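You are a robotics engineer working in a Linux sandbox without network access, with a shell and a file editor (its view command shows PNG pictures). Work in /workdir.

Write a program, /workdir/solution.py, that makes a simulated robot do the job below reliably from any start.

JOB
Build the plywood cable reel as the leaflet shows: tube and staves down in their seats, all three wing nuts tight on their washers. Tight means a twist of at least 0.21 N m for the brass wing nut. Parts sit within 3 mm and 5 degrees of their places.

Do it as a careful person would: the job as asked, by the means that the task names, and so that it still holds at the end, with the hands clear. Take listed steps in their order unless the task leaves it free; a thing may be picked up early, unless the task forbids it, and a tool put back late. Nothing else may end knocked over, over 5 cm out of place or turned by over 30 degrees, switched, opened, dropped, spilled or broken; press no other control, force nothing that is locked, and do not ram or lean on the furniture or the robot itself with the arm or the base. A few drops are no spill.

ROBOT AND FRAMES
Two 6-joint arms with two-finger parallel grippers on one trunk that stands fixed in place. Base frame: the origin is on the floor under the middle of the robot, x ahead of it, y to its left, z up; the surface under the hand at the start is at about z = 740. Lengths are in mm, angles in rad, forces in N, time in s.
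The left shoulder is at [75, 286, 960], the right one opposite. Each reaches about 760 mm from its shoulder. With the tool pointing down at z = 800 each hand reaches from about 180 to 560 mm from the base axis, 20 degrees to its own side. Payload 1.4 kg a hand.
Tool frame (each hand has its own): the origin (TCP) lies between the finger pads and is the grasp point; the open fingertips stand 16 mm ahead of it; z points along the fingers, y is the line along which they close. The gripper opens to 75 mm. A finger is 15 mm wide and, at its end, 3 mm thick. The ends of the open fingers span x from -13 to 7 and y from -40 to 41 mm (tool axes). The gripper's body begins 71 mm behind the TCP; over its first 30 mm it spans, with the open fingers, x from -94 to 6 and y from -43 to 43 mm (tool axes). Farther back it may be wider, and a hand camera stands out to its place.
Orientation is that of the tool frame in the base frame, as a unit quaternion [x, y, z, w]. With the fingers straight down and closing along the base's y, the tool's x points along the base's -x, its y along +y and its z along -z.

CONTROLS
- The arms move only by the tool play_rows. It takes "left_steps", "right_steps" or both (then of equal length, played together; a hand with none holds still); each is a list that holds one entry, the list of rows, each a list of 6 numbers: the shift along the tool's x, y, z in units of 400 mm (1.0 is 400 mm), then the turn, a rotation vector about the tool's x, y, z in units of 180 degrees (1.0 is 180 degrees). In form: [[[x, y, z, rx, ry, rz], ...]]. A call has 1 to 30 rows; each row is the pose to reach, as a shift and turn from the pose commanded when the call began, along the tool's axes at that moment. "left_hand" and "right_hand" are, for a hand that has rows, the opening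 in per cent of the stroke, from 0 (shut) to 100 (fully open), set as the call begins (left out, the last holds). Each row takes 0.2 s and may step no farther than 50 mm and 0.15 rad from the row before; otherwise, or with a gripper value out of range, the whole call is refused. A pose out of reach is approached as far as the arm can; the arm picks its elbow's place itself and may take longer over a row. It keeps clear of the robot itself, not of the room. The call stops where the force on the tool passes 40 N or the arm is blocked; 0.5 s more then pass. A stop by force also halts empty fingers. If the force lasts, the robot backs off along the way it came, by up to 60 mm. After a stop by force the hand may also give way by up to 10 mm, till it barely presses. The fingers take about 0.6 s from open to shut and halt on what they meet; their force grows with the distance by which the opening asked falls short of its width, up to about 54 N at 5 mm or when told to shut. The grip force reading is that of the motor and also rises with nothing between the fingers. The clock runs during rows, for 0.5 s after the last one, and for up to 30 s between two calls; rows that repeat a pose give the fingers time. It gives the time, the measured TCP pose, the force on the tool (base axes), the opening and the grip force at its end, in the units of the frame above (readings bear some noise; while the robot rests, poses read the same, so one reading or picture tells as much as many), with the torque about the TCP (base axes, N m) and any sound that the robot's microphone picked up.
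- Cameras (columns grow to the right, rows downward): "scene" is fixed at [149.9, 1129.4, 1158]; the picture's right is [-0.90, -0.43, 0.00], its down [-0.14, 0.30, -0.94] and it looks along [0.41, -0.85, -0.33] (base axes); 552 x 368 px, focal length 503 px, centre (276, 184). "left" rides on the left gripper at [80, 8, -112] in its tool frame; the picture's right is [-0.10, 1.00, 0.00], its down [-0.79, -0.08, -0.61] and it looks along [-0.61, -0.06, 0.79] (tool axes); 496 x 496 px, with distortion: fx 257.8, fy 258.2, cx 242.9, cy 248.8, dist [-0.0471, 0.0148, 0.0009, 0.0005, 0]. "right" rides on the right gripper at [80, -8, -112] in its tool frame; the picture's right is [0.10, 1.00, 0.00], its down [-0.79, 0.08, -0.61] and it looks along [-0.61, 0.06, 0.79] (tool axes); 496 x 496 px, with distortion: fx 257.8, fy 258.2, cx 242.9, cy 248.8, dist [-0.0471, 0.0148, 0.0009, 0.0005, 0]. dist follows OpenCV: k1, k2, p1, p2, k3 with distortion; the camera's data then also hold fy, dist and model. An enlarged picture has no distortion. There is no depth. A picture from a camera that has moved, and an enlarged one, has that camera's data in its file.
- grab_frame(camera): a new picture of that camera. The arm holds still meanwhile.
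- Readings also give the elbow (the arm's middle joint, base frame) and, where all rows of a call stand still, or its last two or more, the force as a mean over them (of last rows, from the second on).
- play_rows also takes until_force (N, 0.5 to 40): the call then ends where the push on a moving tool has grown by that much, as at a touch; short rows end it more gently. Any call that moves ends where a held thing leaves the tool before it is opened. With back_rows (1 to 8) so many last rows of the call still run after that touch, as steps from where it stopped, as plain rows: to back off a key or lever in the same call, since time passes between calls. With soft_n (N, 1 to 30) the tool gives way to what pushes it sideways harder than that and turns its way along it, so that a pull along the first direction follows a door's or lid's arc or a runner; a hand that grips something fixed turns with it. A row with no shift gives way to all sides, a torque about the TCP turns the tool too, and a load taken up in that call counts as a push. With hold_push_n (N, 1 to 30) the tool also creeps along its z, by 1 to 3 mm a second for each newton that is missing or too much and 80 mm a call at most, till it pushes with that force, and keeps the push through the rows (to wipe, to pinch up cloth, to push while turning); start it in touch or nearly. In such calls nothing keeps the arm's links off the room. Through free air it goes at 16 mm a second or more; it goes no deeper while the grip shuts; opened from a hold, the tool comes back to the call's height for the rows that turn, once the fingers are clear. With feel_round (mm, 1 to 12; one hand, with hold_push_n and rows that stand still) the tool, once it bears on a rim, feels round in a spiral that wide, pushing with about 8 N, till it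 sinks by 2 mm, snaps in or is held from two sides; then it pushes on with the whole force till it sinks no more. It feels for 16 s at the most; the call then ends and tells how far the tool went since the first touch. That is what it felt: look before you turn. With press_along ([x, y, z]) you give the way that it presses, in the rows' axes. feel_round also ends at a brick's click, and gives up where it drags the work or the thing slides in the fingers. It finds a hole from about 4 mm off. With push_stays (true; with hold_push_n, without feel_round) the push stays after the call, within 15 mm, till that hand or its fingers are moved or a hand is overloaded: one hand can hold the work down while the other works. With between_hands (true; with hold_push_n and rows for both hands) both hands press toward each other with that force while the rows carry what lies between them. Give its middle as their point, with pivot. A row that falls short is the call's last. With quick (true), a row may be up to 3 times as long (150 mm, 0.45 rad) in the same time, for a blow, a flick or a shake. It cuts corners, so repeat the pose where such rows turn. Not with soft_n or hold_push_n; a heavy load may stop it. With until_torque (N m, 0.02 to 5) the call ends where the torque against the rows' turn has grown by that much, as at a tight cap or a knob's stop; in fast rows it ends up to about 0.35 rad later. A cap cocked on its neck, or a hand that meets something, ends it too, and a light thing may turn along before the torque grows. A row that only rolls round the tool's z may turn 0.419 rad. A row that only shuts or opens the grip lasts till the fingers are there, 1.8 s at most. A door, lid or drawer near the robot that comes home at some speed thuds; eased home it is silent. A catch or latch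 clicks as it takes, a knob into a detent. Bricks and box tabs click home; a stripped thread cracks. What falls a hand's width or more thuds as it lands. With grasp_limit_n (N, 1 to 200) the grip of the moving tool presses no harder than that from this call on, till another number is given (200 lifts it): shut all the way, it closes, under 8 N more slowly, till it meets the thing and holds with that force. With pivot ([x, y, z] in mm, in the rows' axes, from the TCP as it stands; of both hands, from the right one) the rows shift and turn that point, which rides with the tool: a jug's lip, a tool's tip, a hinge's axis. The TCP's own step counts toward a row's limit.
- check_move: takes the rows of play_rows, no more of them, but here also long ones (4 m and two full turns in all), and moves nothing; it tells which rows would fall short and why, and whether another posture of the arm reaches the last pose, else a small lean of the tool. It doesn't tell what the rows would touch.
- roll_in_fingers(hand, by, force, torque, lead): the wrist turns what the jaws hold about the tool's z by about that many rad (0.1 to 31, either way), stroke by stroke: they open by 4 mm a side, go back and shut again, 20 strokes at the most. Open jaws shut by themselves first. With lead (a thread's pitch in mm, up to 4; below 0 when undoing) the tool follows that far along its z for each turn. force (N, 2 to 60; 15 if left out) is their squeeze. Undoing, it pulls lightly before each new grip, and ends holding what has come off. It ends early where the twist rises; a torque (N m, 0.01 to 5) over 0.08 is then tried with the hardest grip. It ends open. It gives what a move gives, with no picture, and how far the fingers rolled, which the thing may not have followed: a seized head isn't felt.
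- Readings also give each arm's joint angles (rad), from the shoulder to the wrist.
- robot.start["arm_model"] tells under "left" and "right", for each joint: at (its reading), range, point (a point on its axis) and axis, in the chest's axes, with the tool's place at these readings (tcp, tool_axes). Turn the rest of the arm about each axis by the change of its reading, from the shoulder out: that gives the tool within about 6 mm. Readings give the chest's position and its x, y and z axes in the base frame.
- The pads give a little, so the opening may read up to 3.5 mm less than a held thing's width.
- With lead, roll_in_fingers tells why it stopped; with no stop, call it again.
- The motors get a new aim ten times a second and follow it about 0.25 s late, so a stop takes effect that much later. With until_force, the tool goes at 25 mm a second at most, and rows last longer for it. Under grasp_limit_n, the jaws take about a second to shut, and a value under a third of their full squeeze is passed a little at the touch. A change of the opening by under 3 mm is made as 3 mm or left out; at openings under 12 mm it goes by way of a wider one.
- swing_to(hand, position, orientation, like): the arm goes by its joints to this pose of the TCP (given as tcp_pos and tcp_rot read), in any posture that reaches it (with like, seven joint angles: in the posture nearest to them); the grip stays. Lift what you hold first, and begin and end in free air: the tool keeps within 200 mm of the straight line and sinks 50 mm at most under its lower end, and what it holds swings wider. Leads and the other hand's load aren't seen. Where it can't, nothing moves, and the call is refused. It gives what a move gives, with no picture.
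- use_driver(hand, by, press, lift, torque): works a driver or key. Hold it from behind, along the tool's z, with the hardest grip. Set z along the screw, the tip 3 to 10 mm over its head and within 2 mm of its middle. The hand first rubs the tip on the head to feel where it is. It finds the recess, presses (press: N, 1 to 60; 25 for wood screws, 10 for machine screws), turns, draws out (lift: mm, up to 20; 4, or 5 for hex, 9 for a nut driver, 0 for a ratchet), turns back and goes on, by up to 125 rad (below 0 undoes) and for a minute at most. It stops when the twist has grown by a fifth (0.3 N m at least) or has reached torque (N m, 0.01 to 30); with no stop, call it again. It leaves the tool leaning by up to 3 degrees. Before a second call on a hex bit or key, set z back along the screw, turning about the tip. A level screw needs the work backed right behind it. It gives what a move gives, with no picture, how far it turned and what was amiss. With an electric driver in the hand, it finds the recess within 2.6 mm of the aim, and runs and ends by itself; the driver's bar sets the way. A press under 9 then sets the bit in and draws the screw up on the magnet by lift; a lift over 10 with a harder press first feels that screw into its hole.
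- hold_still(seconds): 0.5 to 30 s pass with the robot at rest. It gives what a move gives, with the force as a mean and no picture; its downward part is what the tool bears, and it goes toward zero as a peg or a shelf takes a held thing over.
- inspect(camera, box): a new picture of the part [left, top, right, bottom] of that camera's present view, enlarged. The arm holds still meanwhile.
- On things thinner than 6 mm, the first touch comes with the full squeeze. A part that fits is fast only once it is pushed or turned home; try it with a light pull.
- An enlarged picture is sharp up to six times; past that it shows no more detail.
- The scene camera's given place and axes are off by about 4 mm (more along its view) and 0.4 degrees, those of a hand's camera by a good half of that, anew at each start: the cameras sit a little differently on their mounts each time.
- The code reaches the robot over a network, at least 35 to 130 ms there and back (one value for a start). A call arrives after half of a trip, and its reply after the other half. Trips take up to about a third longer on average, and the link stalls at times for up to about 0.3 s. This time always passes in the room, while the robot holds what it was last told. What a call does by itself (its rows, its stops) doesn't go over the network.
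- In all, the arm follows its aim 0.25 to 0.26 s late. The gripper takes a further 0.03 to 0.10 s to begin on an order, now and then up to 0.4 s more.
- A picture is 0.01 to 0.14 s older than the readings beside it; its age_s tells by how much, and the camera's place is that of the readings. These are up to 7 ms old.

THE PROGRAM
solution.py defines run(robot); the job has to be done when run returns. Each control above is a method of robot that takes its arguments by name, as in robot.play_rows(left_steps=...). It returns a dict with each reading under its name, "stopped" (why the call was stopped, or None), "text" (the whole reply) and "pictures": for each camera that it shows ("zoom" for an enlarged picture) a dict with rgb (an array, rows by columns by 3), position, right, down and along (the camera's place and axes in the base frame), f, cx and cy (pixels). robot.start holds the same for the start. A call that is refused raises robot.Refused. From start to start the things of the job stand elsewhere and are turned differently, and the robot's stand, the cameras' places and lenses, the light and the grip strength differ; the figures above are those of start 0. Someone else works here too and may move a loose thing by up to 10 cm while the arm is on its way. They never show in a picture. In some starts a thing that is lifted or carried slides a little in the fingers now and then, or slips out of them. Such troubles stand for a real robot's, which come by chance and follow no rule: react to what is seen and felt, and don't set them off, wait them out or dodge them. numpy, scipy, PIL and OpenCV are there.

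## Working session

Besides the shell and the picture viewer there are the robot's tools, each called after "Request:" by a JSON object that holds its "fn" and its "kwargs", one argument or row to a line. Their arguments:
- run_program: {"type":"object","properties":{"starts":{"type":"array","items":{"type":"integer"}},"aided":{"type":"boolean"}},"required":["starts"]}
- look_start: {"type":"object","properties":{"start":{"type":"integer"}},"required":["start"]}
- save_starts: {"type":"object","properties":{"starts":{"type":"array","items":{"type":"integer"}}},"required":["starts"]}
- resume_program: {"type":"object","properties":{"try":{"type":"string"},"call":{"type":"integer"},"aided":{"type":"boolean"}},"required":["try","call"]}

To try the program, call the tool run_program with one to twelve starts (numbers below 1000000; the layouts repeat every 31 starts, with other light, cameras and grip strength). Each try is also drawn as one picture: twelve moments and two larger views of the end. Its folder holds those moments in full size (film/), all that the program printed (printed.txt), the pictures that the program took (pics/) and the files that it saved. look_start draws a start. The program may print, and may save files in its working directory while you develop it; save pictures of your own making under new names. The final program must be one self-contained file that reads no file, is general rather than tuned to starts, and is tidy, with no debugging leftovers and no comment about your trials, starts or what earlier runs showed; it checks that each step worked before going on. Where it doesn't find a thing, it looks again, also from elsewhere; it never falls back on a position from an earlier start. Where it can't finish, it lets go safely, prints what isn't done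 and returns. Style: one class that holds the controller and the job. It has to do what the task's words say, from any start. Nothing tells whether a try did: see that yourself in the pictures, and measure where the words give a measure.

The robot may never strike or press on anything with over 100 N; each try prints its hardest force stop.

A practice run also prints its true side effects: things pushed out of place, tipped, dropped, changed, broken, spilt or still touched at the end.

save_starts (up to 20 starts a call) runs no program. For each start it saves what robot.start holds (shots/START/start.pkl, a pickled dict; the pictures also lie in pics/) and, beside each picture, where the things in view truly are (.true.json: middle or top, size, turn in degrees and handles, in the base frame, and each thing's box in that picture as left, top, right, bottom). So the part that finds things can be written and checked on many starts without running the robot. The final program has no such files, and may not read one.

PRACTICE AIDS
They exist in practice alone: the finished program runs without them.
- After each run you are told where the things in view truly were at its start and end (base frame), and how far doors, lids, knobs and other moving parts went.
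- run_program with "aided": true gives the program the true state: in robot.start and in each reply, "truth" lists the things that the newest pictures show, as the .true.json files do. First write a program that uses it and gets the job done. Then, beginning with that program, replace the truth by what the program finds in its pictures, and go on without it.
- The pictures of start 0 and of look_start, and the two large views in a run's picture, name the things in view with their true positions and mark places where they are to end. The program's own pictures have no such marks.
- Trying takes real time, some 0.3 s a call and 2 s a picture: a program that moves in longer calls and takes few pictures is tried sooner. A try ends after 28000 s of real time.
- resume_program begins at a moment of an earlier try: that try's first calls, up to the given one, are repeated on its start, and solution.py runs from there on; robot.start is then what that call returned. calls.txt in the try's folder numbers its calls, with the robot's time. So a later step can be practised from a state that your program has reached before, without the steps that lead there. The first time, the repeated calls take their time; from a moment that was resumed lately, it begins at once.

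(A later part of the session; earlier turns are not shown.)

```bash
cd /workdir; cat src/i_nuts.py src/j_job.py
```

```text
    # ------------------------------------------------------------ wing nuts

    def swing(self, hand, rod, height, angles, grasp):
        """The joint readings at which the tool holds a nut on a rod, at a height over the rod's tip and at some angles."""
        return self.solve(hand, self.pose(rod) @ shift(z=height) @ turn("z", angles) @ grasp)

    def nut_state(self, name, rod):
        """The height of a nut over a rod's tip, and its angle."""
        pose = invert(self.pose(rod)) @ self.pose(name)
        return pose[2, 3], np.arctan2(pose[1, 0], pose[0, 0])

    def start_thread(self, hand, name, rod, focus):
        """Turns the held nut on the rod's tip with a light push. Gives whether it has sunk onto the thread."""
        grasp, (height, start) = invert(self.nodes[name].pose), self.nut_state(name, rod)
        path = self.swing(hand, rod, height, start - np.linspace(0, PI, 13), grasp)
        for _ in range(2):
            self.play({hand: path}, free=False, press=4, focus=focus)
            self.look(hand, ["hub", name], carry(self.pose(rod), polar(35, HEADINGS)))
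            self.note_step(name, "started", self.nut_state(name, rod)[0])
            if self.nut_state(name, rod)[0] < -3.8:
                return True
            self.play({hand: path[::-1]}, free=False, press=4, focus=focus)
        return False

    def stroke_range(self, hand, rod, grasp):
        """The angles between which the hand can turn a nut on a rod."""
        angles = np.arange(0, 4 * PI, 0.03)
        runs = ndimage.label(joint_slack(self.swing(hand, rod, -8, angles, grasp)) > 0.04)[0]
        angles = angles[runs == np.bincount(runs, minlength=2)[1:].argmax() + 1]
        if len(angles) < 80:
            raise Trouble(f"the hand can't turn a nut on the {rod}")
        return max(angles[0], (angles[0] + angles[-1] - PI) / 2), angles[-1]

    def watch_nut(self, hand, name, turned):
        """Sees where a nut has got to after it was turned by some angle."""
        rod = self.nodes[name].parent
        height, angle = self.nut_state(name, rod)
        pose = shift(z=max(NUT_HOME, height - turned * PITCH / (2 * PI))) @ turn("z", angle - turned)
        self.anchor(name, rod, pose, [0.15, 0.15, 0.4, 0.006, 0.006, 0.25])
        near = [other for other in self.others(name) if self.things[other].kind == "washer"]
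        return self.look(hand, ["top", "hub", *near, name], carry(self.pose(rod), polar(45, HEADINGS)))[name]

    def wrist_twist(self, hand):
        """The torque with which the wrist turns what it holds clockwise, less the wrist's own friction."""
        arm = self.arms[hand]
        lag, friction = (STIFFNESS[5] * (command - arm.q)[5] for command in (arm.command, self.lead(hand, arm.q, 1.0)))
        return (lag + arm.torque[2]) / 2 - friction

    def tighten(self, hand, name):
        """Turns a nut that is started on its rod until the twist is well above what is asked, and sees that it is down."""
        arm, rod = self.arms[hand], self.nodes[name].parent
        low, high = self.stroke_range(hand, rod, self.things[name].shape.grasps[0].pose)
        if norm((self.pose(hand) - self.pose(rod))[:3, 3]) > 35:
            angle = self.square_angle(name, high)
            self.travel(hand, shift(z=HOVER) @ self.nut_tool(name, angle), WING_CLEARANCE)
            self.watch_nut(hand, name, 0.0)
            self.glide(hand, [shift(z=25) @ self.nut_tool(name, angle)])
        try:
            turned = self.run_down(hand, name, low, high)
        finally:
            arm.way_out, arm.clear = [shift(z=lift) @ self.pose(hand) for lift in (25, HOVER)], WING_CLEARANCE
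        self.release(hand, WING_CLEARANCE)
        self.withdraw(hand)
        self.watch_nut(hand, name, turned)
        if self.nut_state(name, rod)[0] > NUT_HOME + 1.2:
            raise Trouble(f"the {name} binds above its washer")
        self.things[name].checked = True

    def nut_tool(self, name, angles):
        """The poses of the tool that hold a nut low on its boss at some angles, with the fingertips clear of the washer."""
        rod = self.nodes[name].parent
        height = max(self.nut_state(name, rod)[0] + 0.5, NUT_HOME + 2)
        return self.pose(rod) @ shift(z=height) @ turn("z", angles) @ self.things[name].shape.grasps[0].pose

    def square_angle(self, name, high, turned=0.0):
        """The angle near the start of a stroke at which the jaws shut square to the wings, once these have turned on."""
        angle = self.nut_state(name, self.nodes[name].parent)[1] - turned
        return min(high, high + 0.7 - (high + 0.7 - angle) % PI)

    def run_down(self, hand, name, low, high):
        """Turns a nut by strokes between two angles, at the end in short steps. Gives how far the last stroke went."""
        thing, rod = self.things[name], self.nodes[name].parent

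        def hand_angle():
            pose = invert(self.pose(rod) @ turn("z", high - PI / 2)) @ self.pose(hand) @ invert(thing.shape.grasps[0].pose)
            return high - PI / 2 + np.arctan2(pose[1, 0], pose[0, 0])

        def swing_to(goal, **options):
            angles = np.linspace(now, goal, int(abs(goal - now) / 0.4) + 2)
            self.play({hand: self.solve(hand, self.nut_tool(name, angles[1:]))}, **options)
            return goal

        def check_grip():
            if self.arms[hand].opening < 8.5:
                raise Trouble(f"the fingers slip off the {name}")

        now, turned, twist_now, unseen, slips = hand_angle(), 0.0, 0.0, 0, 0
        for _ in range(30):
            self.release(hand, WING_CLEARANCE)
            now = swing_to(self.square_angle(name, high, turned), quick=True)
            unseen = 0 if self.watch_nut(hand, name, turned) else unseen + 1
            if unseen > 1:
                thing.seat, thing.lost = None, True
                raise Trouble(f"the {name} is not on its rod")
            if abs(self.square_angle(name, high) - now) > 0.25:
                now = swing_to(self.square_angle(name, high), quick=True)
            self.settle(hand, self.nut_tool(name, now), (2.0, 1.2, 0.06, 0.3), FINGERTIP * UP, tries=2)
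            start, height = now, self.nut_state(name, rod)[0]
            try:
                self.set_jaws(hand, 0, NUT_GRIP)
                check_grip()
                if height > NUT_HOME + 1.6 * PITCH:
                    now = swing_to(low, free=False, quick=True, press=4)
                while now > low + 0.01 and twist_now < TIGHT:
                    step = np.clip((TIGHT + 0.06 - twist_now) / NUT_STIFFNESS, 0.15, 0.8)
                    now = swing_to(max(low, now - step), free=False, press=4)
                    check_grip()
                    twist_now = self.wrist_twist(hand)
                    self.note_step(name, "twist", twist_now, self.arms[hand].opening)
            except Trouble:
                now, slips = hand_angle(), slips + 1
                if slips > 5:
                    raise
            turned = start - now
            self.note_step(name, "stroke", height, turned, self.arms[hand].opening)
            if twist_now >= TIGHT:
                return turned
        raise Trouble(f"the {name} doesn't come tight")

    # ------------------------------------------------------------ the job

    def survey_pictures(self):
        """Pictures of the whole table, from the empty hands high above it and from the scene camera."""
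        views, hands = [], [hand for hand in SIDE if not self.arms[hand].held]
        for stations in zip(*(SURVEY_STATIONS[hand] for hand in hands)):
            paths = {}
            for hand, (heading, radius, height, lean, roll) in zip(hands, stations):
                goal = arm_joints(pointing(polar(radius, heading, height - 960), heading, lean, roll))
                paths[hand] = self.paced(np.array([self.arms[hand].q, goal]), 30, 15)
            self.play(paths, opening=75)
            views += [self.shoot(hand) for hand in hands]
        return views + [self.shoot("scene")]

    def stances(self, name, fallen):
        """The ways in which a thing may lie: its rest, the height of its floor, and how loose its tilt is."""
        kind = kind_of(name)
        rests, deck = self.shapes[kind].rests, TABLE + PLY
        if fallen and self.things["top"].seat is not None:
            deck = self.pose("top")[2, 3]
        if kind == "flange":
            return [(rests[0], deck - PLY, 0.004)]
        if kind == "top":
            floors = [TABLE + REST_HEIGHT] + fallen * [TABLE + 5, deck + 125, deck + ROD_TOP - 8]
            return [(rests[0], floor, 0.12) for floor in floors]
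        if kind in ("washer", "nut"):
            floors = [TABLE + 2, TABLE + 10] + ([deck + 1] if deck > TABLE + PLY else [])
            usual = [(rest, floor, 0.04) for floor in floors for rest in rests] + [(rests[0], TABLE + 3, 0.3)]
            return [(rests[0], TABLE + BOARD + RIB, 0.01)] * (kind == "washer") + usual
        if kind == "reel" or not fallen:
            return [(rests[0], TABLE, 0.002 if kind == "reel" else 0.004)]
        return [(rest, floor, tilt) for floor, tilt in ((TABLE + 2, 0.07), (TABLE + 10, 0.15), (deck + 6, 0.12)) for rest in rests]

    def survey(self):
        """Finds the parts and maps the table. What stays hidden is searched for again when it is needed."""
        views = self.survey_pictures()
        for name in PARTS:
            if not self.find(views, name, self.stances(name, False)):
                self.register(name, shift(450, 0, TABLE), np.ones(6))
                self.things[name].lost = True
            if name == "washer 2":
                self.place_board()
        self.map_table(views)
        for k, place in enumerate(ROD_PLACES):
            self.register(f"rod {k}", shift(*place + ROD_TOP * UP), [0.2, 0.2, 0.4, 0.002, 0.002, 0.001], "reel")

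    def seats(self, name):
        """The poses in the room at which a part may be mounted."""
        kind = kind_of(name)
        yaws = {"stave": np.zeros(1), "top": THIRDS, "hub": THIRDS}.get(kind, HEADINGS)
        places = [EYE]
        if kind == "stave":
            places = turn("z", THIRDS + PI / 3)
        elif kind in ("washer", "nut"):
            places = [shift(*self.nodes[f"rod {k}"].pose[:2, 3]) for k in range(3)]
        taken = [thing.seat for thing in self.things.values() if thing.kind == kind and thing.seat is not None]
        seats = np.array([shift(z=SEATINGS[kind].height) @ place @ turn("z", yaw) for place in places for yaw in yaws])
        centre = self.shapes[kind].centre
        return self.pose("reel") @ seats[[all(norm(spot(seat, centre) - spot(other, centre)) > 20 for other in taken)
                                          for seat in seats]]

    def choose_station(self):
        """The nearest free place for the reel at which the left hand can turn a nut on each rod, and what is in the way."""
        here, base = self.centre("reel")[:2], self.nodes["left base"].pose[:2, 3]
        places = np.vstack([here, np.stack(np.meshgrid(np.arange(280, 560, 8.0), np.arange(-60, 460, 8.0)), -1).reshape(-1, 2)])
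        drags, radii = norm(places - here), norm(places - base)
        sweeps = np.where(drags > 0, SWEEP - 20 + np.minimum(drags / 6, 20), 0)
        farthest = norm(places[:, None] - here + carry(self.pose("reel"), ROD_PLACES)[:, :2] - base).max(1)
        costs = drags / 60 + (np.maximum(farthest - FARTHEST_ROD, 0) / 9) ** 2 + (np.maximum(330 - radii, 0) / 20) ** 2
        costs += 2 * (drags > 0) + (np.maximum(140 - self.inland[map_cells(places)], 0) / 15) ** 2 * (drags > 0)
        costs += np.where(self.off_rest[map_cells(places)] < sweeps, 1000, 0)
        blockers = {}
        for name in self.others("reel"):
            if self.nodes[name].parent is None:
                outline = carry(self.pose(name), self.things[name].shape.outline)[:, None, :2]
                overlap = sweeps - segment_distance(outline, here, places).min(0)
                if kind_of(name) in ("board", "washer", "top"):
                    costs += (np.maximum(overlap, 0) / 3) ** 2
                else:
                    blockers[name] = overlap > 0
                    costs += 4 * blockers[name]
        best = costs.argmin()
        return places[best], [name for name, blocks in blockers.items() if blocks[best]]

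    def drag_reel(self, place):
        """Pulls the reel over the table by one of its rods."""
        bare = all(thing.seat is None for thing in self.things.values())
        grasps = [grasp for grasp in self.shapes["reel"].grasps if grasp.final == bare]
        poses = np.array([grasp.pose for grasp in grasps])
        start, way = self.pose("reel"), np.r_[place - self.centre("reel")[:2], 0]
        leading = unit((start @ poses - start)[:, :2, 3]) @ unit(way[:2])
        costs = {hand: 4 * (1 - leading) + sum(self.move_cost(hand, "reel", shift(*share * way) @ start, poses, grasps[0].opening)
                                               for share in (0, 0.5, 1.1)) for hand in SIDE}
        hand = min(SIDE, key=lambda hand: costs[hand].min())
        if np.isinf(costs[hand].min()):
            raise Trouble("no way to pull the reel")
        grasp = grasps[costs[hand].argmin()]
        if self.grasp(hand, "reel", grasp):
            before = self.pose(hand)
            try:
                self.glide(hand, [shift(*way + 6 * unit(way)) @ before], step=5, free=False, press=1.5)
            finally:
                pose = shift(*(self.pose(hand) - before)[:2, 3]) @ self.pose("reel")
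                self.anchor("reel", None, pose, self.room_spread("reel", pose, 3 + norm(way) / 20, 0.5, 0.002, norm(way) / 600))
                self.arms[hand].way_out = self.approach("reel", self.pose(hand), EYE)[1::-1]
            self.release(hand, grasp.opening)
            self.withdraw(hand)
            if not self.look(hand, [self.cover()])[self.cover()]:
                self.locate_reel()

    def station_reel(self):
        """Brings the bottom flange to where the left hand can work all three rods from above."""
        for _ in range(5):
            try:
                if self.things["reel"].lost:
                    self.locate_reel()
                place, blockers = self.choose_station()
                if norm(place - self.centre("reel")[:2]) < 14:
                    break
                self.kept = self.centre("reel")[:2], place
                for name in blockers:
                    self.bring(name, to_seat=False)
                self.drag_reel(place)
            except Trouble as trouble:
                print(trouble)
                self.recover()
            finally:
                self.kept = None
        self.stationed = True

    def shaded(self, name):
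        """Whether neither hand could get at a thing once the top flange is on."""
        pose, costs = self.lying(name), []
        grasps = [grasp for grasp in self.things[name].shape.grasps if pose[2, :3] @ grasp.up > 0.97]
        tools = np.stack(self.approach(name, pose, np.array([grasp.pose for grasp in grasps])), 1)
        for margin in (0, 30):
            self.register("top shadow", shift(z=SEATINGS["top"].height + margin), np.full(6, 1e-3), "reel")
            costs.append([self.path_cost(hand, tools, grasps[-1].opening, PARTS[1:]) for hand in SIDE])
        del self.things["top shadow"]
        return np.max(costs, 0).min() > 7

    def clear_shade(self):
        """Moves the nuts that the finished reel would put out of reach."""
        for name in self.others(None):
            if kind_of(name) == "nut" and self.shaded(name):
                try:
                    self.bring(name, to_seat=False)
                except Trouble as trouble:
                    print(trouble)

    def do_step(self, kind):
        """Mounts all parts of a kind, the nearest first. One that gives trouble is tried again after the others."""
        names = sorted((name for name in PARTS if kind_of(name) == kind), key=lambda name: self.centre(name)[0])
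        for last_round in (False, True):
            for name in names:
                if not self.things[name].checked:
                    try:
                        self.bring(name)
                    except Trouble as trouble:
                        if last_round or any(arm.held for arm in self.arms.values()):
                            raise
                        print(trouble)

    def finish(self):
        """Sets down what is still in a hand and takes both hands clear."""
        for hand, arm in self.arms.items():
            try:
                self.recover()
                if arm.held:
                    self.put_back(hand)
                self.park(hand)
            except Trouble as trouble:
                print(trouble)

    def build(self):
        try:
            for hand in SIDE:
                self.resync(hand)
            self.survey()
            self.station_reel()
            self.clear_shade()
            for kind in SEATINGS:
                self.do_step(kind)
        except Trouble as trouble:
            print(trouble)
        self.finish()
        undone = [name for name in PARTS[1:] if name not in self.things or not self.things[name].checked]
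        print("not done: " + ", ".join(undone) if undone else "the reel is built and its nuts are tight")


def run(robot):
    ReelBuilder(robot).build()
```

```bash
cd /workdir; cat src/f_move.py
```

```text
    # ------------------------------------------------------------ moving

    def solve(self, hand, tools):
        """The joint readings at which the tool truly stands at a pose, or at each of many."""
        true = arm_joints(invert(self.nodes[hand + " base"].pose) @ tools)
        reachable = np.isfinite(true).all(-1)
        q = true.copy()
        for _ in range(3 if true.size < 3000 else 1):
            q[reachable] += true[reachable] - self.true_joints(hand, q[reachable])
        return q

    def lag_terms(self, hand, q, way):
        """What the command must lead a joint by is made of a bias, friction, friction from weight, and the load's pull."""
        own, carried = weight_torques(q, *self.load(hand))
        return np.stack(np.broadcast_arrays(1.0, way, way * np.abs(own + carried), -carried / STIFFNESS), -1)

    def lead(self, hand, q, way):
        """The command that holds the joints at q, or just turns them the given ways."""
        return q + dot(self.lag_terms(hand, q, way), self.arms[hand].lag)

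    def send(self, commands, opening=None, **options):
        """Plays rows of joint commands, for one hand or both."""
        rows = {}
        for hand, joints in commands.items():
            rows[hand], last = [], self.arms[hand].command
            for q in np.clip(joints, LOWEST + 0.004, HIGHEST - 0.004):
                rows[hand] += list(subdivided(last, q, 3 if options.get("quick") else 1))
                last = q
        length = max(map(len, rows.values()))
        rows = {hand: np.array(joints + joints[-1:] * (length - len(joints))) for hand, joints in rows.items()}
        if opening is not None:
            options.update({hand + "_hand": float(np.clip(opening / 0.75, 0, 100)) for hand in rows})
        for first in range(0, length, 30):
            for hand, joints in rows.items():
                arm, joints = self.arms[hand], joints[first:first + 30]
                steps = untwist(invert(arm_frames(arm.command)[6]) @ arm_frames(joints)[6])
                options[hand + "_steps"] = [(steps / [400, 400, 400, PI, PI, PI]).tolist()]
                arm.command = joints[-1]
            try:
                reply = self.robot.play_rows(**options)
            except self.robot.Refused as refusal:
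                for hand in rows:
                    self.resync(hand)
                raise Trouble(f"the move was refused: {refusal}")
            self.read(reply)
            shortfalls = [float(mm) for mm in re.findall(r"short by ([0-9.]+) mm", reply["text"])]
            if reply["stopped"] or "out of reach" in reply["text"]:
                for hand in rows:
                    self.resync(hand)
                if reply["stopped"] or max(shortfalls, default=np.inf) > 10:
                    raise Trouble("the move was cut short: " + (reply["stopped"] or "out of reach"))

    def play(self, paths, free=True, press=0.0, focus=np.zeros(3), **options):
        """Moves the hands along paths of joint readings, bearing down with a force at a point of the tool.

        In free air the joints' lag is learned from the outcome.
        """
        commands, last_ways = {}, {}
        for hand, path in paths.items():
            ways, way, last = [], np.zeros(6), self.arms[hand].q
            for q in path:
                turning = np.abs(q - last) > PLAY
                way, last = np.where(turning, np.sign(q - last), way), np.where(turning, q, last)
                ways.append(way)
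            last_ways[hand], rests = way, 2 if options.get("quick") else 1
            path = np.vstack([path] + rests * [path[-1:]])
            bearing = weight_torques(path, press / 9.81, focus)[1] / STIFFNESS
            commands[hand] = self.lead(hand, path, np.array(ways + rests * ways[-1:])) + bearing
        paths = {hand: np.vstack([self.arms[hand].q, path]) for hand, path in paths.items()}
        self.send(commands, **options)
        for hand, path in paths.items():
            arm = self.arms[hand]
            for j in range(6):
                far = path[np.abs(path[:, j] - path[-1, j]) > 0.02, j]
                if len(far) and abs(arm.q[j] - far[-1]) > 0.01:
                    arm.way[j] = np.sign(arm.q[j] - far[-1])
                    arm.extra[j] = 0
                    if free and not options.get("quick") and arm.way[j] == last_ways[hand][j]:
                        self.learn_lag(hand, j)

    def read(self, reply):
        for hand, arm in self.arms.items():
            self.note_joints(hand, self.joint_reading(reply, hand))
            arm.opening, arm.torque = reply[hand + "_opening"], reply[hand + "_ft_torque"]

    def note_joints(self, hand, q):
        arm = self.arms[hand]
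        moved = np.abs(q - arm.q) > 0.0007
        arm.way = np.clip(arm.way + moved * (q - arm.q) / PLAY, -1, 1)
        if moved.any():
            self.set_joints(hand, q)
        arm.q = q

    def learn_lag(self, hand, j):
        arm = self.arms[hand]
        terms = self.lag_terms(hand, arm.q, arm.way)[j]
        arm.lag_spread[j] += np.diag(np.square([0.001, 0.0003, 0, 0]))
        lever = arm.lag_spread[j] @ terms
        gain = lever / (terms @ lever + 0.004 ** 2)
        arm.lag[j] += gain * np.clip(arm.command[j] - arm.q[j] - terms @ arm.lag[j], -0.012, 0.012)
        arm.lag_spread[j] -= np.outer(gain, lever)

    def resync(self, hand):
        """At the start and after a stop the robot's own command is unknown; a swing to where the hand stands sets it."""
        arm = self.arms[hand]
        arm.command = arm.q
        for height in (0, 3, 8):
            command = self.lead(hand, arm.q, 0.0)
            tool = shift(z=height) @ arm.base @ arm_frames(np.clip(command, LOWEST + 0.01, HIGHEST - 0.01))[6]
            try:
                reply = self.robot.swing_to(hand=hand, position=tool[:3, 3].tolist(),
                                            orientation=Rotation.from_matrix(tool[:3, :3]).as_quat().tolist())
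            except self.robot.Refused:
                continue
            self.read(reply)
            arm.command = arm.q if reply["stopped"] else arm_joints(invert(arm.base) @ tool)
            if not reply["stopped"]:
                return

    def glide(self, hand, waypoints, step=7.0, **options):
        """Moves the tool along straight lines, by about step mm a row."""
        tools, last = [], self.pose(hand)
        for goal in waypoints:
            move = untwist(invert(last) @ goal)
            count = int(max(norm(move[:3]), 200 * norm(move[3:])) / step) + 1
            tools += list(last @ twist(np.linspace(0, 1, count + 1)[1:, None] * move))
            last = goal
        path = self.solve(hand, np.array(tools))
        if joint_slack(path).min() < -0.02:
            raise Trouble("a pose is out of reach")
        self.play({hand: path}, **options)

    def nudge(self, hand, wanted):
        """Turns sticking joints by a few mrad, with a short pulse beyond their friction, and learns what that takes."""
        arm = self.arms[hand]
        before, way = arm.q, np.sign(wanted)
        side, each = (way > 0).astype(int), np.arange(6)
        pulse = self.lead(hand, before, 1.25 * way) + way * arm.extra[each, side] + wanted / PULSE_GAIN
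        self.send({hand: np.array([pulse, self.lead(hand, before + wanted, 0.0)])})
        got = way * (arm.q - before)
        short = (np.abs(wanted) - got) / PULSE_GAIN
        arm.extra[each, side] += np.abs(way) * np.where(got < 0.0005, np.clip(short, 0.003, 0.008), 0.35 * short)
        arm.extra = np.clip(arm.extra, -0.012, 0.025)

    def offsets(self, hand, goal, focus):
        """The shift and turn (room axes) from a point of the tool to its goal, and how the joints move that point."""
        tool = self.pose(hand)
        A = adjoint(invert(shift(*spot(tool, focus))) @ tool)
        return A @ untwist(invert(tool) @ goal), A @ arm_screws(self.true_joints(hand, self.arms[hand].q))

    def settle(self, hand, goal, allowed, focus=np.zeros(3), tries=7):
        """Brings a point of the tool to its goal within what is allowed in level, height, tilt and yaw.

        Where no height is given, it brings the point to where a turn of the shoulder alone lowers it onto the goal.
        Gives how many corrections that took.
        """
        level, height, tilt, yaw = allowed
        weights, stalls = 1 / np.array([level, level, height or 1, tilt, tilt, yaw]), 1.0
        for count in range(tries):
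            error, slope = self.offsets(hand, goal, focus)
            if norm(error[:2]) > 6 or norm(error[3:5]) > tilt + 0.05 or abs(error[5]) > yaw + 0.05:
                self.glide(hand, [goal if height else self.poised(hand, goal)], step=4)
                continue
            if height is None:
                if not 0.3 * POISE < -error[2] < 2 * POISE:
                    self.lower(hand, -error[2] - POISE - stalls * np.sign(error[2] + POISE), focus)
                    stalls += 2.5
                    continue
                share = slope[:, 1] / slope[2, 1]
                error, slope = error - share * error[2], slope - np.outer(share, slope[2])
            error, slope = weights * error, weights[:, None] * slope
            self.note_settle(hand, count, error)
            if max(norm(error[:2]), abs(error[2]), norm(error[3:5]), abs(error[5])) < 1:
                return count
            steps = np.linalg.pinv(slope * JOINT_SETS[:, None], 1e-6) @ error * JOINT_SETS
            noise = norm(slope.T) * 0.6 * (PULSE_NOISE * JOINT_SETS + 0.2 * np.abs(steps))
            step = steps[np.argmin(norm(steps @ slope.T - error) ** 2 + norm(noise) ** 2 + norm(steps / 0.04) ** 2)]
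            if np.abs(step).max() > 0.025:
                self.play({hand: self.arms[hand].q + np.array([step / 2, step])})
            else:
                self.nudge(hand, step * 0.014 / max(0.014, np.abs(step).max()))
        return tries

    def note_settle(self, *what):
        pass

    def poised(self, hand, goal, height=POISE):
        """The pose a little above the goal from which a turn of the shoulder alone lowers the tool onto it."""
        base = self.nodes[hand + " base"].pose
        true = arm_joints(invert(base) @ goal)
        if joint_slack(true) < -0.2:
            raise Trouble("a pose is out of reach")
        true[1] -= height / (norm((goal - base)[:2, 3]) - 20)
        return base @ arm_frames(true)[6]

    def lower(self, hand, depth, focus=np.zeros(3)):
        """Lowers a point of the tool by the shoulder alone, so that friction keeps the other joints where they are."""
        angle = -depth / self.offsets(hand, self.pose(hand), focus)[1][2, 1]
        shares = np.minimum(np.arange(1, abs(depth) / 4 + 2) * 4 / abs(depth), 1)
        shoulder = np.eye(6)[1]
        self.send({hand: self.lead(hand, self.arms[hand].q + shares[:, None] * angle * shoulder, np.sign(angle) * shoulder)})

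    def release(self, hand, opening):
        """Frees the jaws while the push is taken out of the arm, so that the hand neither dips nor lifts what it held."""
        arm = self.arms[hand]
        self.send({hand: self.lead(hand, arm.q[None], arm.way / 2)}, opening, grasp_limit_n=FULL_GRIP)

    def set_jaws(self, hand, opening, force=FULL_GRIP):
        self.send({hand: self.arms[hand].command[None]}, opening, grasp_limit_n=force)

    def paced(self, corners, first=12.0, last=8.0, fastest=42.0):
        """Rows along straight lines in joint space, short near both ends; a radian counts as 330 mm."""
        fine = np.vstack([corners[:1]] + [np.linspace(a, b, 21)[1:] for a, b in zip(corners, corners[1:])])
        tools = arm_frames(fine)[6]
        steps = untwist(invert(tools[:-1]) @ tools[1:])
        along = np.r_[0, np.cumsum(np.maximum(norm(steps[:, :3]), 330 * norm(steps[:, 3:])) + 1e-6)]
        rate = 1 / np.minimum(np.minimum(first + along, last + (along[-1] - along)), fastest)
        time = np.r_[0, np.cumsum(np.diff(along) * (rate[1:] + rate[:-1]) / 2)]
        moments = np.linspace(0, time[-1], int(time[-1] + 0.7) + 2)[1:] if time[-1] > 1 else time[-1:]
        return np.array([np.interp(moments, time, joint) for joint in fine.T]).T

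    def move(self, hand, goal, opening=None):
        """Brings the joints through free air to the given readings."""
        if joint_slack(goal) < 0:
            raise Trouble("a pose is out of reach")
        self.play({hand: self.route(hand, goal, max(self.arms[hand].opening, opening or 0))}, opening=opening)

    def park(self, hand):
        """Takes an arm aside, to where it least hides the reel from the scene camera."""
        goals = arm_joints(np.array([pointing(polar(250, heading, 40), heading, 0.2) for heading in SIDE[hand] * PARK_HEADINGS]))
        balls = self.arm_balls(hand, goals, 40)
        aside = segment_distance(balls[..., :3], self.pose("scene camera")[:3, 3], self.centre("reel") + 70 * UP) - balls[..., 3]
        goal = goals[np.minimum(aside.min(1) // 25, 3).argmax()]
        if np.abs(goal - self.arms[hand].q).max() > 0.1:
            self.move(hand, goal)

    def travel(self, hand, tool, opening=None):
        """Brings the tool through free air to a pose, with the other arm out of the way."""
        self.park(OTHER[hand])
        self.move(hand, self.solve(hand, tool), opening)
```

```bash
cd /workdir; cat src/c_vision.py; cat src/z_dev.py; cat build.sh; cat dev/t_all.py
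```

```text
# ---------------------------------------------------------------- pictures

def make_view(camera, picture):
    """An undistorted picture with its pinhole model."""
    rgb, f, centre = picture["rgb"], picture["f"], np.array([picture["cx"], picture["cy"]])
    if "dist" in picture:
        lens = np.array([[f, 0, centre[0]], [0, picture["fy"], centre[1]], [0, 0, 1]])
        rgb = cv2.undistort(rgb, lens, np.array(picture["dist"], float), None, lens * [[1, 1, 1], [1, f / lens[1, 1], 1], [1, 1, 1]])
    return SimpleNamespace(camera=camera, rgb=rgb, f=f, centre=centre, size=np.array(rgb.shape[1::-1]),
                           smooth=cv2.GaussianBlur(rgb.astype(np.float32), (0, 0), 0.7), chamfer=None, colours=None)


def stated_pose(picture):
    T = shift(*picture["position"])
    T[:3, :3] = Rotation.from_matrix(np.array([picture["right"], picture["down"], picture["along"]]).T).as_matrix()
    return T


def project(view, points):
    return points[..., :2] / np.maximum(points[..., 2:], 5.0) * view.f + view.centre


def pixel_at(view, pixels):
    """Rows and columns of the pixels, and whether each shows the room rather than the robot or nothing."""
    inside = ((pixels > 2) & (pixels < view.size - 3)).all(-1)
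    column, row = np.moveaxis(np.clip(pixels + 0.5, 0, view.size - 1).astype(np.int32), -1, 0)
    return row, column, inside & ~view.hidden[row, column]


def colour_maps(view):
    """For each pixel, how much it looks like wood, blue paint, brass, steel and the bare table."""
    if view.colours is None:
        rgb = view.smooth / view.white
        hue, saturation, value = cv2.split(cv2.cvtColor(rgb.astype(np.float32) + 0.02, cv2.COLOR_RGB2HSV))

        def ramp(x, none, full):
            return np.clip((x - none) / (full - none), 0, 1)

        view.colours = np.array([
            ramp(hue, 8, 18) * ramp(hue, 48, 42) * ramp(saturation, 0.18, 0.3) * ramp(value, 0.3, 0.5),
            ramp(hue, 190, 203) * ramp(hue, 245, 232) * ramp(saturation, 0.22, 0.36),
            ramp(hue, 36, 43) * ramp(hue, 80, 68) * ramp(saturation, 0.14, 0.3) * ramp(value, 0.3, 0.5),
            ramp(saturation, 0.24, 0.15) * ramp(value, 1.1, 1.3) * (1 - 0.5 * ramp(value, 1.8, 2.2)),
            ramp(saturation, 0.24, 0.15) * ramp(value, 1.5, 1.3) * ramp(value, 0.45, 0.6)])
    return view.colours


def chamfer_maps(view):
    """For each of eight directions, the distance from every pixel to the nearest edge of about that direction."""
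    if view.chamfer is None:
        dx, dy = (cv2.Sobel(view.smooth, cv2.CV_32F, i, 1 - i) for i in (1, 0))
        size = dx * dx + dy * dy
        strongest = size.argmax(-1)[..., None]
        dx, dy, size = (np.take_along_axis(a, strongest, -1)[..., 0] for a in (dx, dy, size))
        floor = max(14.0, 2.5 * np.sqrt(np.median(size)))
        edge = cv2.Canny(dx.astype(np.int16), dy.astype(np.int16), floor, 2 * floor, L2gradient=True) > 0
        direction = np.arctan2(dx, -dy) * 8 / PI
        view.chamfer = np.array([
            cv2.distanceTransform((~edge | (np.abs(wrap(direction - k, 8)) > 1.0)).astype(np.uint8), cv2.DIST_L2, 3)
            for k in range(8)])
    return view.chamfer


def facing(edges, eyes):
    """Which edges would show from eyes (in the shape's frame) if nothing stood before them."""
    place, _, a, b, _ = edges.transpose(1, 0, 2)
    sees_a, sees_b = eyes @ a.T > dot(a, place), eyes @ b.T > dot(b, place)
    return np.where(dot(a, b) < 0.8, sees_a | sees_b, sees_a ^ sees_b)


def distinct(view, edges, pose):
    """Which edges are not the faint lower edge of a side that shows as a mere line."""
    place, _, a, b, widths = edges.transpose(1, 0, 2)
    sight = invert(pose)[:3, 3] - place
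    strips = widths[:, :2] * np.c_[dot(sight, a), dot(sight, b)] * view.f / dot(sight, sight)[:, None]
    lower = np.minimum(a @ pose[:3, :3].T @ view.up, b @ pose[:3, :3].T @ view.up) < -0.7
    return ~lower | (strips.max(1) > np.maximum(4.0, 2.2 * view.f / norm(sight)))


def sliver(view, fit, aspect=0.063):
    """Whether the edges in sight lie along one line, which could be any line in the picture."""
    spreads = np.linalg.eigvalsh(np.cov(project(view, carry(fit.pose, fit.edges[:, 0])).T)) if len(fit.edges) > 3 else [1, 1]
    return spreads[0] < aspect ** 2 * spreads[1]


def unblocked(starts, eye, shape):
    """Which straight lines from starts to eye (in the shape's frame) pass the shape by."""
    ray = eye - starts + 1e-9
    crossings = (np.array([shape.low, shape.high])[:, None] - starts) / ray
    enter, leave = np.maximum(crossings.min(0).max(1), 0), np.minimum(crossings.max(0).min(1), 1)
    near = leave > enter
    free = np.ones(len(starts), bool)
    if near.any():
        share = enter[near, None] + (leave - enter)[near, None] * np.linspace(0.02, 1, 48) ** 1.5
        free[near] = shape.distance(starts[near, None] + share[..., None] * ray[near, None]).min(1) > -0.1
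    return free


def match(view, shape, edges, poses, tolerance):
    """How well the shape at each of the poses (in the camera's frame) explains the picture, and how much of it shows."""
    places = carry(poses, edges[:, 0])
    pixels = project(view, places)
    run = project(view, places + 0.1 * edges[:, 1] @ np.swapaxes(poses[:, :3, :3], 1, 2)) - pixels
    direction = np.rint(np.arctan2(run[..., 1], run[..., 0]) * 8 / PI).astype(int) % 8
    row, column, shown = pixel_at(view, pixels)
    front = facing(edges, invert(poses)[:, :3, 3])
    reach = np.maximum(1.3, tolerance * view.f / np.maximum(places[..., 2], 20))
    close = 1 / (1 + (chamfer_maps(view)[direction, row, column] / reach) ** 2)
    seen = (front & shown).sum(1)
    score = (close * (front & shown)).sum(1) / (seen + 2)
    if shape.colour is not None:
        row, column, shown = pixel_at(view, project(view, carry(poses, shape.inside)))
        score *= 0.4 + 0.6 * (colour_maps(view)[shape.colour, row, column] * shown).sum(1) / (shown.sum(1) + 0.5)
    return score, seen / (front.sum(1) + 1e-9)


def colour_share(view, shape, pose, edges):
    """How much of what lies just inside the edges has the shape's colour."""
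    if shape.colour is None:
        return 1.0
    depth = np.minimum(edges[:, 4, :2] / 2, 3.0)
    inner = edges[:, 0] - edges[:, 2] * depth[:, 1:] - edges[:, 3] * depth[:, :1]
    row, column, _ = pixel_at(view, project(view, carry(pose, inner)))
    maps = colour_maps(view)[:, row, column]
    return np.mean(1 - maps[:STEEL].max(0) if shape.colour == STEEL else maps[shape.colour])


def anneal(score, shape, spread, finest, rng, count=400):
    """Searches the twists of the shape within the covariance spread for the one that scores best."""
    root = np.linalg.cholesky(spread + 1e-12 * np.eye(6))
    sample = shape.outline[::max(1, len(shape.outline) // 40)]
    motion = np.concatenate([np.broadcast_to(np.eye(3), (len(sample), 3, 3)), np.cross(sample[:, None], np.eye(3)).transpose(0, 2, 1)], 2) @ root
    sizes, axes = np.linalg.eigh(np.einsum("nij,nik->jk", motion, motion) / len(sample))
    sizes, root = np.sqrt(np.maximum(sizes, 1e-12)), root @ axes
    tolerance = max(finest, sizes.max() / 2.5)
    trials = rng.normal(size=(2 * count, 6))
    trials[0] = 0
    while True:
        scores = score(trials @ root.T, tolerance)
        order = np.argsort(0.004 * dot(trials, trials) - scores)
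        if tolerance < 0.7 * finest:
            return root @ trials[order[0]], scores[order[0]]
        best = trials[order[:count // 10]]
        trials = best[(rng.random(count) ** 2 * len(best)).astype(int)]
        trials = np.vstack([best, trials + rng.normal(size=trials.shape) * np.minimum(0.5, 0.6 * tolerance / sizes)])
        tolerance *= 0.72


def edge_offsets(view, shape, edges, pose, reach):
    """Looks for each edge along its normal. Gives the pixels off, their slope for a twist, and which were found."""
    place, tangent, a, b, _ = edges.transpose(1, 0, 2)
    R, eye = pose[:3, :3], invert(pose)[:3, 3]
    points = carry(pose, place)
    pixels = project(view, points)
    along = unit(project(view, points + 0.01 * tangent @ R.T) - pixels)
    across = along[:, ::-1] * [1, -1]
    sees_a, sees_b = dot(eye - place, a) > 0, dot(eye - place, b) > 0
    higher = (a - b) @ R.T @ view.up
    own_a = np.where(sees_a & sees_b, higher > 0, sees_a)
    inward = -np.where(own_a[:, None], b, a)
    across *= np.sign(dot(project(view, points + 0.01 * inward @ R.T) - pixels, across) + 1e-15)[:, None]
    steps = np.arange(-np.ceil(reach) - 1, np.ceil(reach) + 1.1, 0.5)
    grid = (pixels[:, None] + steps[:, None] * across[:, None]).astype(np.float32)
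    profile = sum(cv2.remap(view.smooth, *np.moveaxis(grid + np.float32(k * along[:, None]), -1, 0), cv2.INTER_LINEAR,
                            borderMode=cv2.BORDER_REPLICATE) for k in (-1, 0, 1)) / 3
    rise = profile[:, 2:] - profile[:, :-2]
    steps, strength = steps[1:-1], norm(rise)
    weight = np.sqrt(strength) * np.exp(-0.5 * (steps / (0.6 * reach)) ** 2)
    if shape.colour is not None:
        signed = (sees_a ^ sees_b) | (np.abs(higher) > 0.5)
        weight *= np.where(signed[:, None] & (rise @ TINTS[shape.colour] < 0), 0.4, 1.0)
    peak = (strength[:, 1:-1] >= strength[:, :-2]) & (strength[:, 1:-1] > strength[:, 2:]) & (strength[:, 1:-1] > 5)
    index, each = (weight[:, 1:-1] * peak).argmax(1) + 1, np.arange(len(edges))
    before, top, after = (strength[each, index + k] for k in (-1, 0, 1))
    offsets = steps[index] + 0.25 * (before - after) / np.minimum(before - 2 * top + after, -1e-6)
    pull = np.c_[across, -dot(across, points[:, :2]) / points[:, 2]] * (view.f / points[:, 2:]) @ R
    return offsets, np.c_[pull, np.cross(place, pull)], peak.any(1)


def fit_edges(view, shape, edges, pose, spread, start, reach):
    """The twist from pose that lays the edges on those of the picture, its information, and the share that fits."""
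    prior, estimate = np.linalg.inv(spread), start
    grain = np.hypot(0.5, 0.12 * view.f / norm(spot(pose, shape.centre)))
    for reach in np.geomspace(max(reach, 3 * grain), 3 * grain, 4):
        offsets, slope, found = edge_offsets(view, shape, edges, pose @ twist(estimate), reach)
        known, step = untwist(invert(pose @ twist(estimate)) @ pose), np.zeros(6)
        for scale in (reach / 2, reach / 3, reach / 4):
            miss = offsets - slope @ step
            weight = found / (1 + (miss / scale) ** 2) ** 2 / grain ** 2 / max(1.0, np.sqrt(len(edges) / 12))
            information = slope.T @ (slope * weight[:, None])
            step = np.linalg.solve(information + prior, slope.T @ (weight * offsets) + prior @ known)
        estimate = untwist(twist(estimate) @ twist(step))
    return estimate, information, found & (np.abs(offsets - slope @ step) < 1.6 * grain)




# ================================================================ development harness (not part of the final program)
import os, pickle, time, json, traceback
np.set_printoptions(precision=2, suppress=True, linewidth=220)
cv2.setNumThreads(1)


_print = print
def print(*a, **k):
    open('steps.txt', 'a').write('!! ' + ' '.join(map(str, a)) + '\n')
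    print.count = getattr(print, 'count', 0) + 1
    if print.count < 8 or str(a[0]).startswith(('not done', 'the reel is')): _print(' '.join(map(str, a))[:100])


class Recorder:
    def __init__(self, robot):
        self.real, self.start, self.Refused = robot, robot.start, robot.Refused
        self.log, self.n, self.t, self.truth, self.shots, self.last = [], 0, 0.0, None, 0, robot.start

    def __getattr__(self, name):
        def call(**k):
            self.n += 1
            r = getattr(self.real, name)(**k)
            e = dict(r)
            e['pictures'] = {c: {a: b for a, b in p.items() if a != 'rgb'} for c, p in r.get('pictures', {}).items()}
            self.shots += len(e['pictures'])
            self.log.append((name, k, e))
            self.t = r.get('t', self.t)
            self.truth = r.get('truth', self.truth)
            if 'left_tcp_pos' in r: self.last = r
            if r.get('stopped'): print('   STOP', self.n, r['stopped'])
            if name == 'play_rows':
                extra = [l for l in r['text'].split('\n') if not l.startswith(('left_', 'right_', 'chest', 't:', 'stops so far')) and 'allow a turn' not in l and l.strip() and l != r.get('stopped')]
                if extra: print('   TEXT', self.n, ' | '.join(extra)[:260])
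            return r
        return call


class Dev(ReelBuilder):
    def __init__(self, robot):
        super().__init__(robot)
        self.fits = []

    def say(self, *a):
        open('steps.txt', 'a').write(' '.join(map(str, ['[%d %.0fs]' % (self.robot.n, self.robot.t), *a])) + '\n')

    def recover(self):
        self.say('RECOVER'); super().recover()

    def shoot(self, camera, points=None):
        view = super().shoot(camera, points)
        view.n, view.shot = self.robot.n, self.robot.shots
        return view

    def note_fit(self, view, name, fit):
        self.fits.append(dict(n=view.n, shot=view.shot, name=name, camera=view.camera, quality=fit.quality, surprise=fit.surprise, pose=fit.pose, cam=view.pose,
                              px=project(view, carry(fit.pose, fit.edges[:, 0])).astype(np.float32), good=fit.good, info=getattr(fit, 'information', None),
                              joints=view.joints, load={h: self.load(h) for h in SIDE}))

    def note_find(self, name, best):
        self.finds = getattr(self, 'finds', []) + [(name, round(best.quality, 2))]

    def note_settle(self, hand, count, error):
        self.errors = getattr(self, 'errors', []) + [(self.robot.n, count, error.copy())]

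    def read(self, reply):
        super().read(reply)
        self.robot.log[-1][2]['state'] = {h: (a.command.copy(), a.q.copy(), a.way.copy(), self.load(h)) for h, a in self.arms.items()}

    def note_step(self, *what):
        self.say(*[np.round(w, 2) if not isinstance(w, (str, bool, type(None))) else w for w in what])

    def plan(self, name, seats):
        t0 = time.process_time(); m = super().plan(name, seats)
        if m: self.say('plan', name, ' '.join('%s%d/%.0f' % (c[0][0], c[1], c[2]) for c in self.chain))
        return m

    def settle(self, hand, goal, allowed, focus=np.zeros(3), tries=7):
        n = super().settle(hand, goal, allowed, focus, tries)
        self.settles = getattr(self, 'settles', []) + [(self.robot.n, n)]
        return n

    def bring(self, name, to_seat=True):
        try:
            super().bring(name, to_seat)
        finally:
            self.snapshot(); self.say('END', name, 'done' if self.things[name].checked else ''); self.dump()

    def survey(self):
        super().survey(); self.snapshot(); self.say('survey', ' '.join('%s:%.2f' % f for f in self.finds if f[1] < 0.7))

    def station_reel(self):
        super().station_reel(); self.snapshot(); self.say('stationed', self.centre('reel').round())

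    def dump(self):
        start = {k: v for k, v in self.robot.start.items()}
        pickle.dump(dict(n0=getattr(self, 'n0', 0), start=start, log=self.robot.log, fits=self.fits, settles=getattr(self, 'settles', []), errors=getattr(self, 'errors', [])), open('log.pkl', 'wb'))

    def snapshot(self, tag=''):
        state = {k: v for k, v in self.__dict__.items() if k not in ('robot', 'shapes', 'fits', 'things', 'errors')}
        state['things'] = {n: SimpleNamespace(**{k: v for k, v in vars(t).items() if k != 'shape'}) for n, t in self.things.items()}
        state['lenses'] = {c: SimpleNamespace(f=v.f, centre=v.centre, size=v.size) for c, v in self.lenses.items()}
        pickle.dump(state, open('snap_%04d.pkl' % self.robot.n, 'wb'))
        if tag: self.say('SNAP', tag)

    @classmethod
    def restore(cls, robot, path):
        self = cls.__new__(cls)
        self.__dict__.update(pickle.load(open(path, 'rb')))
        self.robot, self.fits = robot, []
        self.shapes = {kind: make() for kind, make in KINDS.items()}
        for t in self.things.values():
            t.shape = self.shapes[t.kind]
            for k, v in dict(hand='left', checked=t.seat is not None, failed=[], balks=[], absent=[]).items(): vars(t).setdefault(k, v)
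        vars(self).setdefault('stationed', True)
        robot.n = self.n0 = int(path[-8:-4])
        return self


#!/bin/bash
# build.sh [test file]  -> dev solution.py ; build.sh final -> clean solution.py
cd /workdir
if [ "$1" = final ]; then cat src/[a-y]_*.py > solution.py; else cat src/[a-y]_*.py src/z_dev.py $1 > solution.py; fi
python3 -c "import ast;ast.parse(open('solution.py').read())" && wc -l solution.py
def run(robot):
    b = Dev(Recorder(robot))
    try:
        b.build()
    except Exception:
        traceback.print_exc(limit=-4)
    finally:
        b.dump()
```

```bash
cd /workdir; sed -n 1,110p src/a_geo.py; cat dev/mock.py; cat dev/cases.py; cat dev/p9.py
```

```text
"""Builds the plywood cable reel: tube, staves, top flange, hub plate, washers and wing nuts.

Lengths are in mm and angles in rad. A pose is a 4 x 4 matrix, a twist is a shift followed by a rotation vector.
"""
import re
from functools import lru_cache
from types import SimpleNamespace

import cv2
import numpy as np
from scipy import ndimage
from scipy.sparse.csgraph import dijkstra
from scipy.spatial import ConvexHull
from scipy.spatial.distance import cdist
from scipy.spatial.transform import Rotation

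PI = np.pi
EYE = np.eye(4)
UP = np.array([0.0, 0.0, 1.0])
LEVEL = np.array([1.0, 1.0, 0.0])
THIRDS = np.arange(3) * 2 * PI / 3
TABLE = 740.0


# ---------------------------------------------------------------- rigid motions

def twist(x):
    """The pose, or array of poses, of one twist or an array of twists."""
    x = np.asarray(x, float)
    T = np.zeros(x.shape[:-1] + (4, 4))
    T[..., :3, :3] = Rotation.from_rotvec(x[..., 3:].reshape(-1, 3)).as_matrix().reshape(x.shape[:-1] + (3, 3))
    T[..., :3, 3] = x[..., :3]
    T[..., 3, 3] = 1
    return T


def untwist(T):
    turn = Rotation.from_matrix(T[..., :3, :3].reshape(-1, 3, 3)).as_rotvec().reshape(T.shape[:-2] + (3,))
    return np.concatenate([T[..., :3, 3], turn], -1)


def shift(x=0.0, y=0.0, z=0.0):
    T = np.tile(EYE, np.broadcast(x, y, z).shape + (1, 1))
    T[..., 0, 3], T[..., 1, 3], T[..., 2, 3] = x, y, z
    return T


def turn(axis, angle):
    """Rotation about the axis "x", "y" or "z"."""
    i, j = {"x": (1, 2), "y": (2, 0), "z": (0, 1)}[axis]
    T = np.tile(EYE, np.shape(angle) + (1, 1))
    T[..., i, i] = T[..., j, j] = np.cos(angle)
    T[..., j, i] = np.sin(angle)
    T[..., i, j] = -T[..., j, i]
    return T


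def invert(T):
    inverse = np.zeros_like(T)
    inverse[..., :3, :3] = np.swapaxes(T[..., :3, :3], -1, -2)
    inverse[..., :3, 3:] = -inverse[..., :3, :3] @ T[..., :3, 3:]
    inverse[..., 3, 3] = 1
    return inverse


def carry(T, points):
    """The points (n x 3) as seen from outside the pose or poses T."""
    return points @ np.swapaxes(T[..., :3, :3], -1, -2) + T[..., None, :3, 3]


def spot(T, point):
    return T[..., :3, :3] @ point + T[..., :3, 3]


def adjoint(T):
    R = T[:3, :3]
    return np.block([[R, np.cross(np.eye(3), T[:3, 3]) @ R], [np.zeros((3, 3)), R]])


def dot(a, b):
    return np.einsum("...i,...i->...", a, b)


def norm(v):
    return np.sqrt(dot(v, v))


def unit(v):
    return v / (norm(v)[..., None] + 1e-12)


def polar(radius, angle, z=0.0):
    return np.stack(np.broadcast_arrays(radius * np.cos(angle), radius * np.sin(angle), z), -1)


def segment_distance(points, start, end):
    share = np.clip(dot(points - start, end - start) / (dot(end - start, end - start) + 1e-9), 0, 1)
    return norm(points - start - share[..., None] * (end - start))


def wrap(angle, period=2 * PI):
    return (angle + period / 2) % period - period / 2


# ---------------------------------------------------------------- the arm
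# Joints: base yaw, shoulder, elbow, wrist pitch, wrist yaw, roll; signed so that both arms share one model.

SIDE = {"left": 1, "right": -1}
LOWEST = np.array([-2.0, -1.536, -1.12, -1.536, -1.536, -2.059])
HIGHEST = np.array([2.0, 2.059, 1.483, 1.536, 1.536, 2.059])
# kinematic mock robot with stale pictures: smoke test of the trouble paths.  mock.py run snap what
exec(open('/workdir/dev/replay.py').read())
os.makedirs('/tmp/mock',exist_ok=True); os.chdir('/tmp/mock'); print=_print
class Mock:
    class Refused(Exception): pass
    def __init__(self,run,b=None):
        self.start=pickle.load(open(run+'/log.pkl','rb'))['start']; self.t=0; self.grip=None
    def attach(self,b):
        self.b=b; self.q={h:a.command.copy() for h,a in b.arms.items()}; self.o={h:a.opening for h,a in b.arms.items()}
    def tool(self,h): return self.b.arms[h].base@arm_frames(self.q[h])[6]
    def reply(self):
        r=dict(stopped=None,text='',t=self.t,pictures={})
        for h,side in SIDE.items():
            q=self.q[h]*[-side,1,1,1,side,-side]+np.array([0,0,PI/2,0,PI/2,0])
            r.update({h+'_joint angles':np.insert(q,2,0).tolist(),h+'_tcp_pos':self.tool(h)[:3,3].tolist(),h+'_opening':self.o[h],h+'_ft_torque':[0,0,0.1]})
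        return r
    def play_rows(self,**k):
        for h in SIDE:
            if h+'_steps' in k:
                rows=np.array(k[h+'_steps'][0]); assert 1<=len(rows)<=30 and np.isfinite(rows).all(); self.t+=0.5+0.2*len(rows)
                self.q[h]=arm_joints(arm_frames(self.q[h])[6]@twist(rows[-1]*[400,400,400,PI,PI,PI]))
                if h+'_hand' in k:
                    self.o[h]=k[h+'_hand']*.75
                    if self.grip and self.o[h]==0: self.o[h]=self.grip()
        return self.reply()
    def swing_to(self,hand,position,orientation):
        T=shift(*position); T[:3,:3]=Rotation.from_quat(orientation).as_matrix(); self.q[hand]=arm_joints(invert(self.b.arms[hand].base)@T); return self.reply()
    def pic(self,camera):
        p=dict(self.start['pictures'][camera])
        if camera in SIDE:
            T=self.tool(camera)@self.b.arms[camera].mount; p.update(position=T[:3,3],right=T[:3,0],down=T[:3,1],along=T[:3,2])
        return p
    def grab_frame(self,camera): return dict(self.reply(),pictures={camera:self.pic(camera)})
    def inspect(self,camera,box):
        assert box[2]>box[0] and box[3]>box[1] and min(box)>=0; return dict(self.reply(),pictures={'zoom':self.pic(camera)})
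def load(run,snap):
    m=Mock('/workdir/runs/'+run); b=Dev.restore(Recorder(m),'/workdir/runs/%s/snap_%04d.pkl'%(run,snap)); m.attach(b); b.say=lambda *a:_print('   ',*a); b.snapshot=b.dump=lambda *a:0
    return m,b
# cases.py run : replays a drop run with the frozen code and pickles state + views at every search
import sys
src=open('/workdir/dev/replay.py').read().replace('/workdir/src/','/workdir/bak/035/')
exec(src); exec(open('/workdir/dev/t_drop.py').read())
run=sys.argv[1]; os.makedirs('/tmp/rp_'+run,exist_ok=True); os.chdir('/tmp/rp_'+run)
rp=Replay('/workdir/runs/'+run)
class C(Dropper):
    def dump(self): pass
    def find(self,views,name,stances,near=None,reach=np.inf,least=0.55):
        if self.robot.n>25:
            self.snapshot()
            vs=[SimpleNamespace(**{**vars(v),'chamfer':None,'colours':None,'smooth':None}) for v in views]
            pickle.dump(dict(views=vs,name=name,near=near,reach=reach,least=least),open('case_%04d.pkl'%self.robot.n,'wb'))
        return super().find(views,name,stances,near,reach,least)
b=C(Recorder(rp)); b.carrying=False; b.quick=True
reel=[t for t in rp.start['truth'] if 'bottom' in t['name']][0]['centre']
b.todo=PLANS[int(np.argmin([np.hypot(reel[0]-x,reel[1]-y) for x,y in REELS]))]
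b.build()
# p9.py start/call ... : the saved searches against the truth
exec(open('/workdir/dev/replay.py').read()); print=_print
class R: n=0; t=0
def case(spec):
    s,n=spec.split('/'); n=int(n); d='/tmp/rp_035_start%s/'%s
    b=Dev.restore(R(),d+'snap_%04d.pkl'%n); c=pickle.load(open(d+'case_%04d.pkl'%n,'rb')); b.say=lambda *a:0
    for v in c['views']: v.smooth=cv2.GaussianBlur(v.rgb.astype(np.float32),(0,0),0.7)
    log=pickle.load(open('/workdir/runs/035_start%s/log.pkl'%s,'rb'))['log']; tr={}
    for e in log[n-4:n]:
        for t in e[2].get('truth',[]):
            if NAMES.get(t['name'])==kind_of(c['name']): tr[tuple(t['centre'])]=t['tilt']
    return b,c,tr
if __name__=='__main__':
  for spec in sys.argv[1:]:
    b,c,tr=case(spec); name=c['name']; t0=time.time()
    ok=b.find(c['views'],name,b.stances(name,True),c['near'],c['reach'],c['least'])
    p=bbox_centre(b,name); near=min(tr,key=lambda x:norm(x-p)) if tr else None
    print(spec,name,len(c['views']),c['reach'],ok,b.finds[-1][1],*([p.round(),round(np.degrees(np.arccos(b.pose(name)[2,2]))),'truth',near,tr.get(near)] if ok else [tr]),'%.0fs'%(time.time()-t0),flush=True)
```

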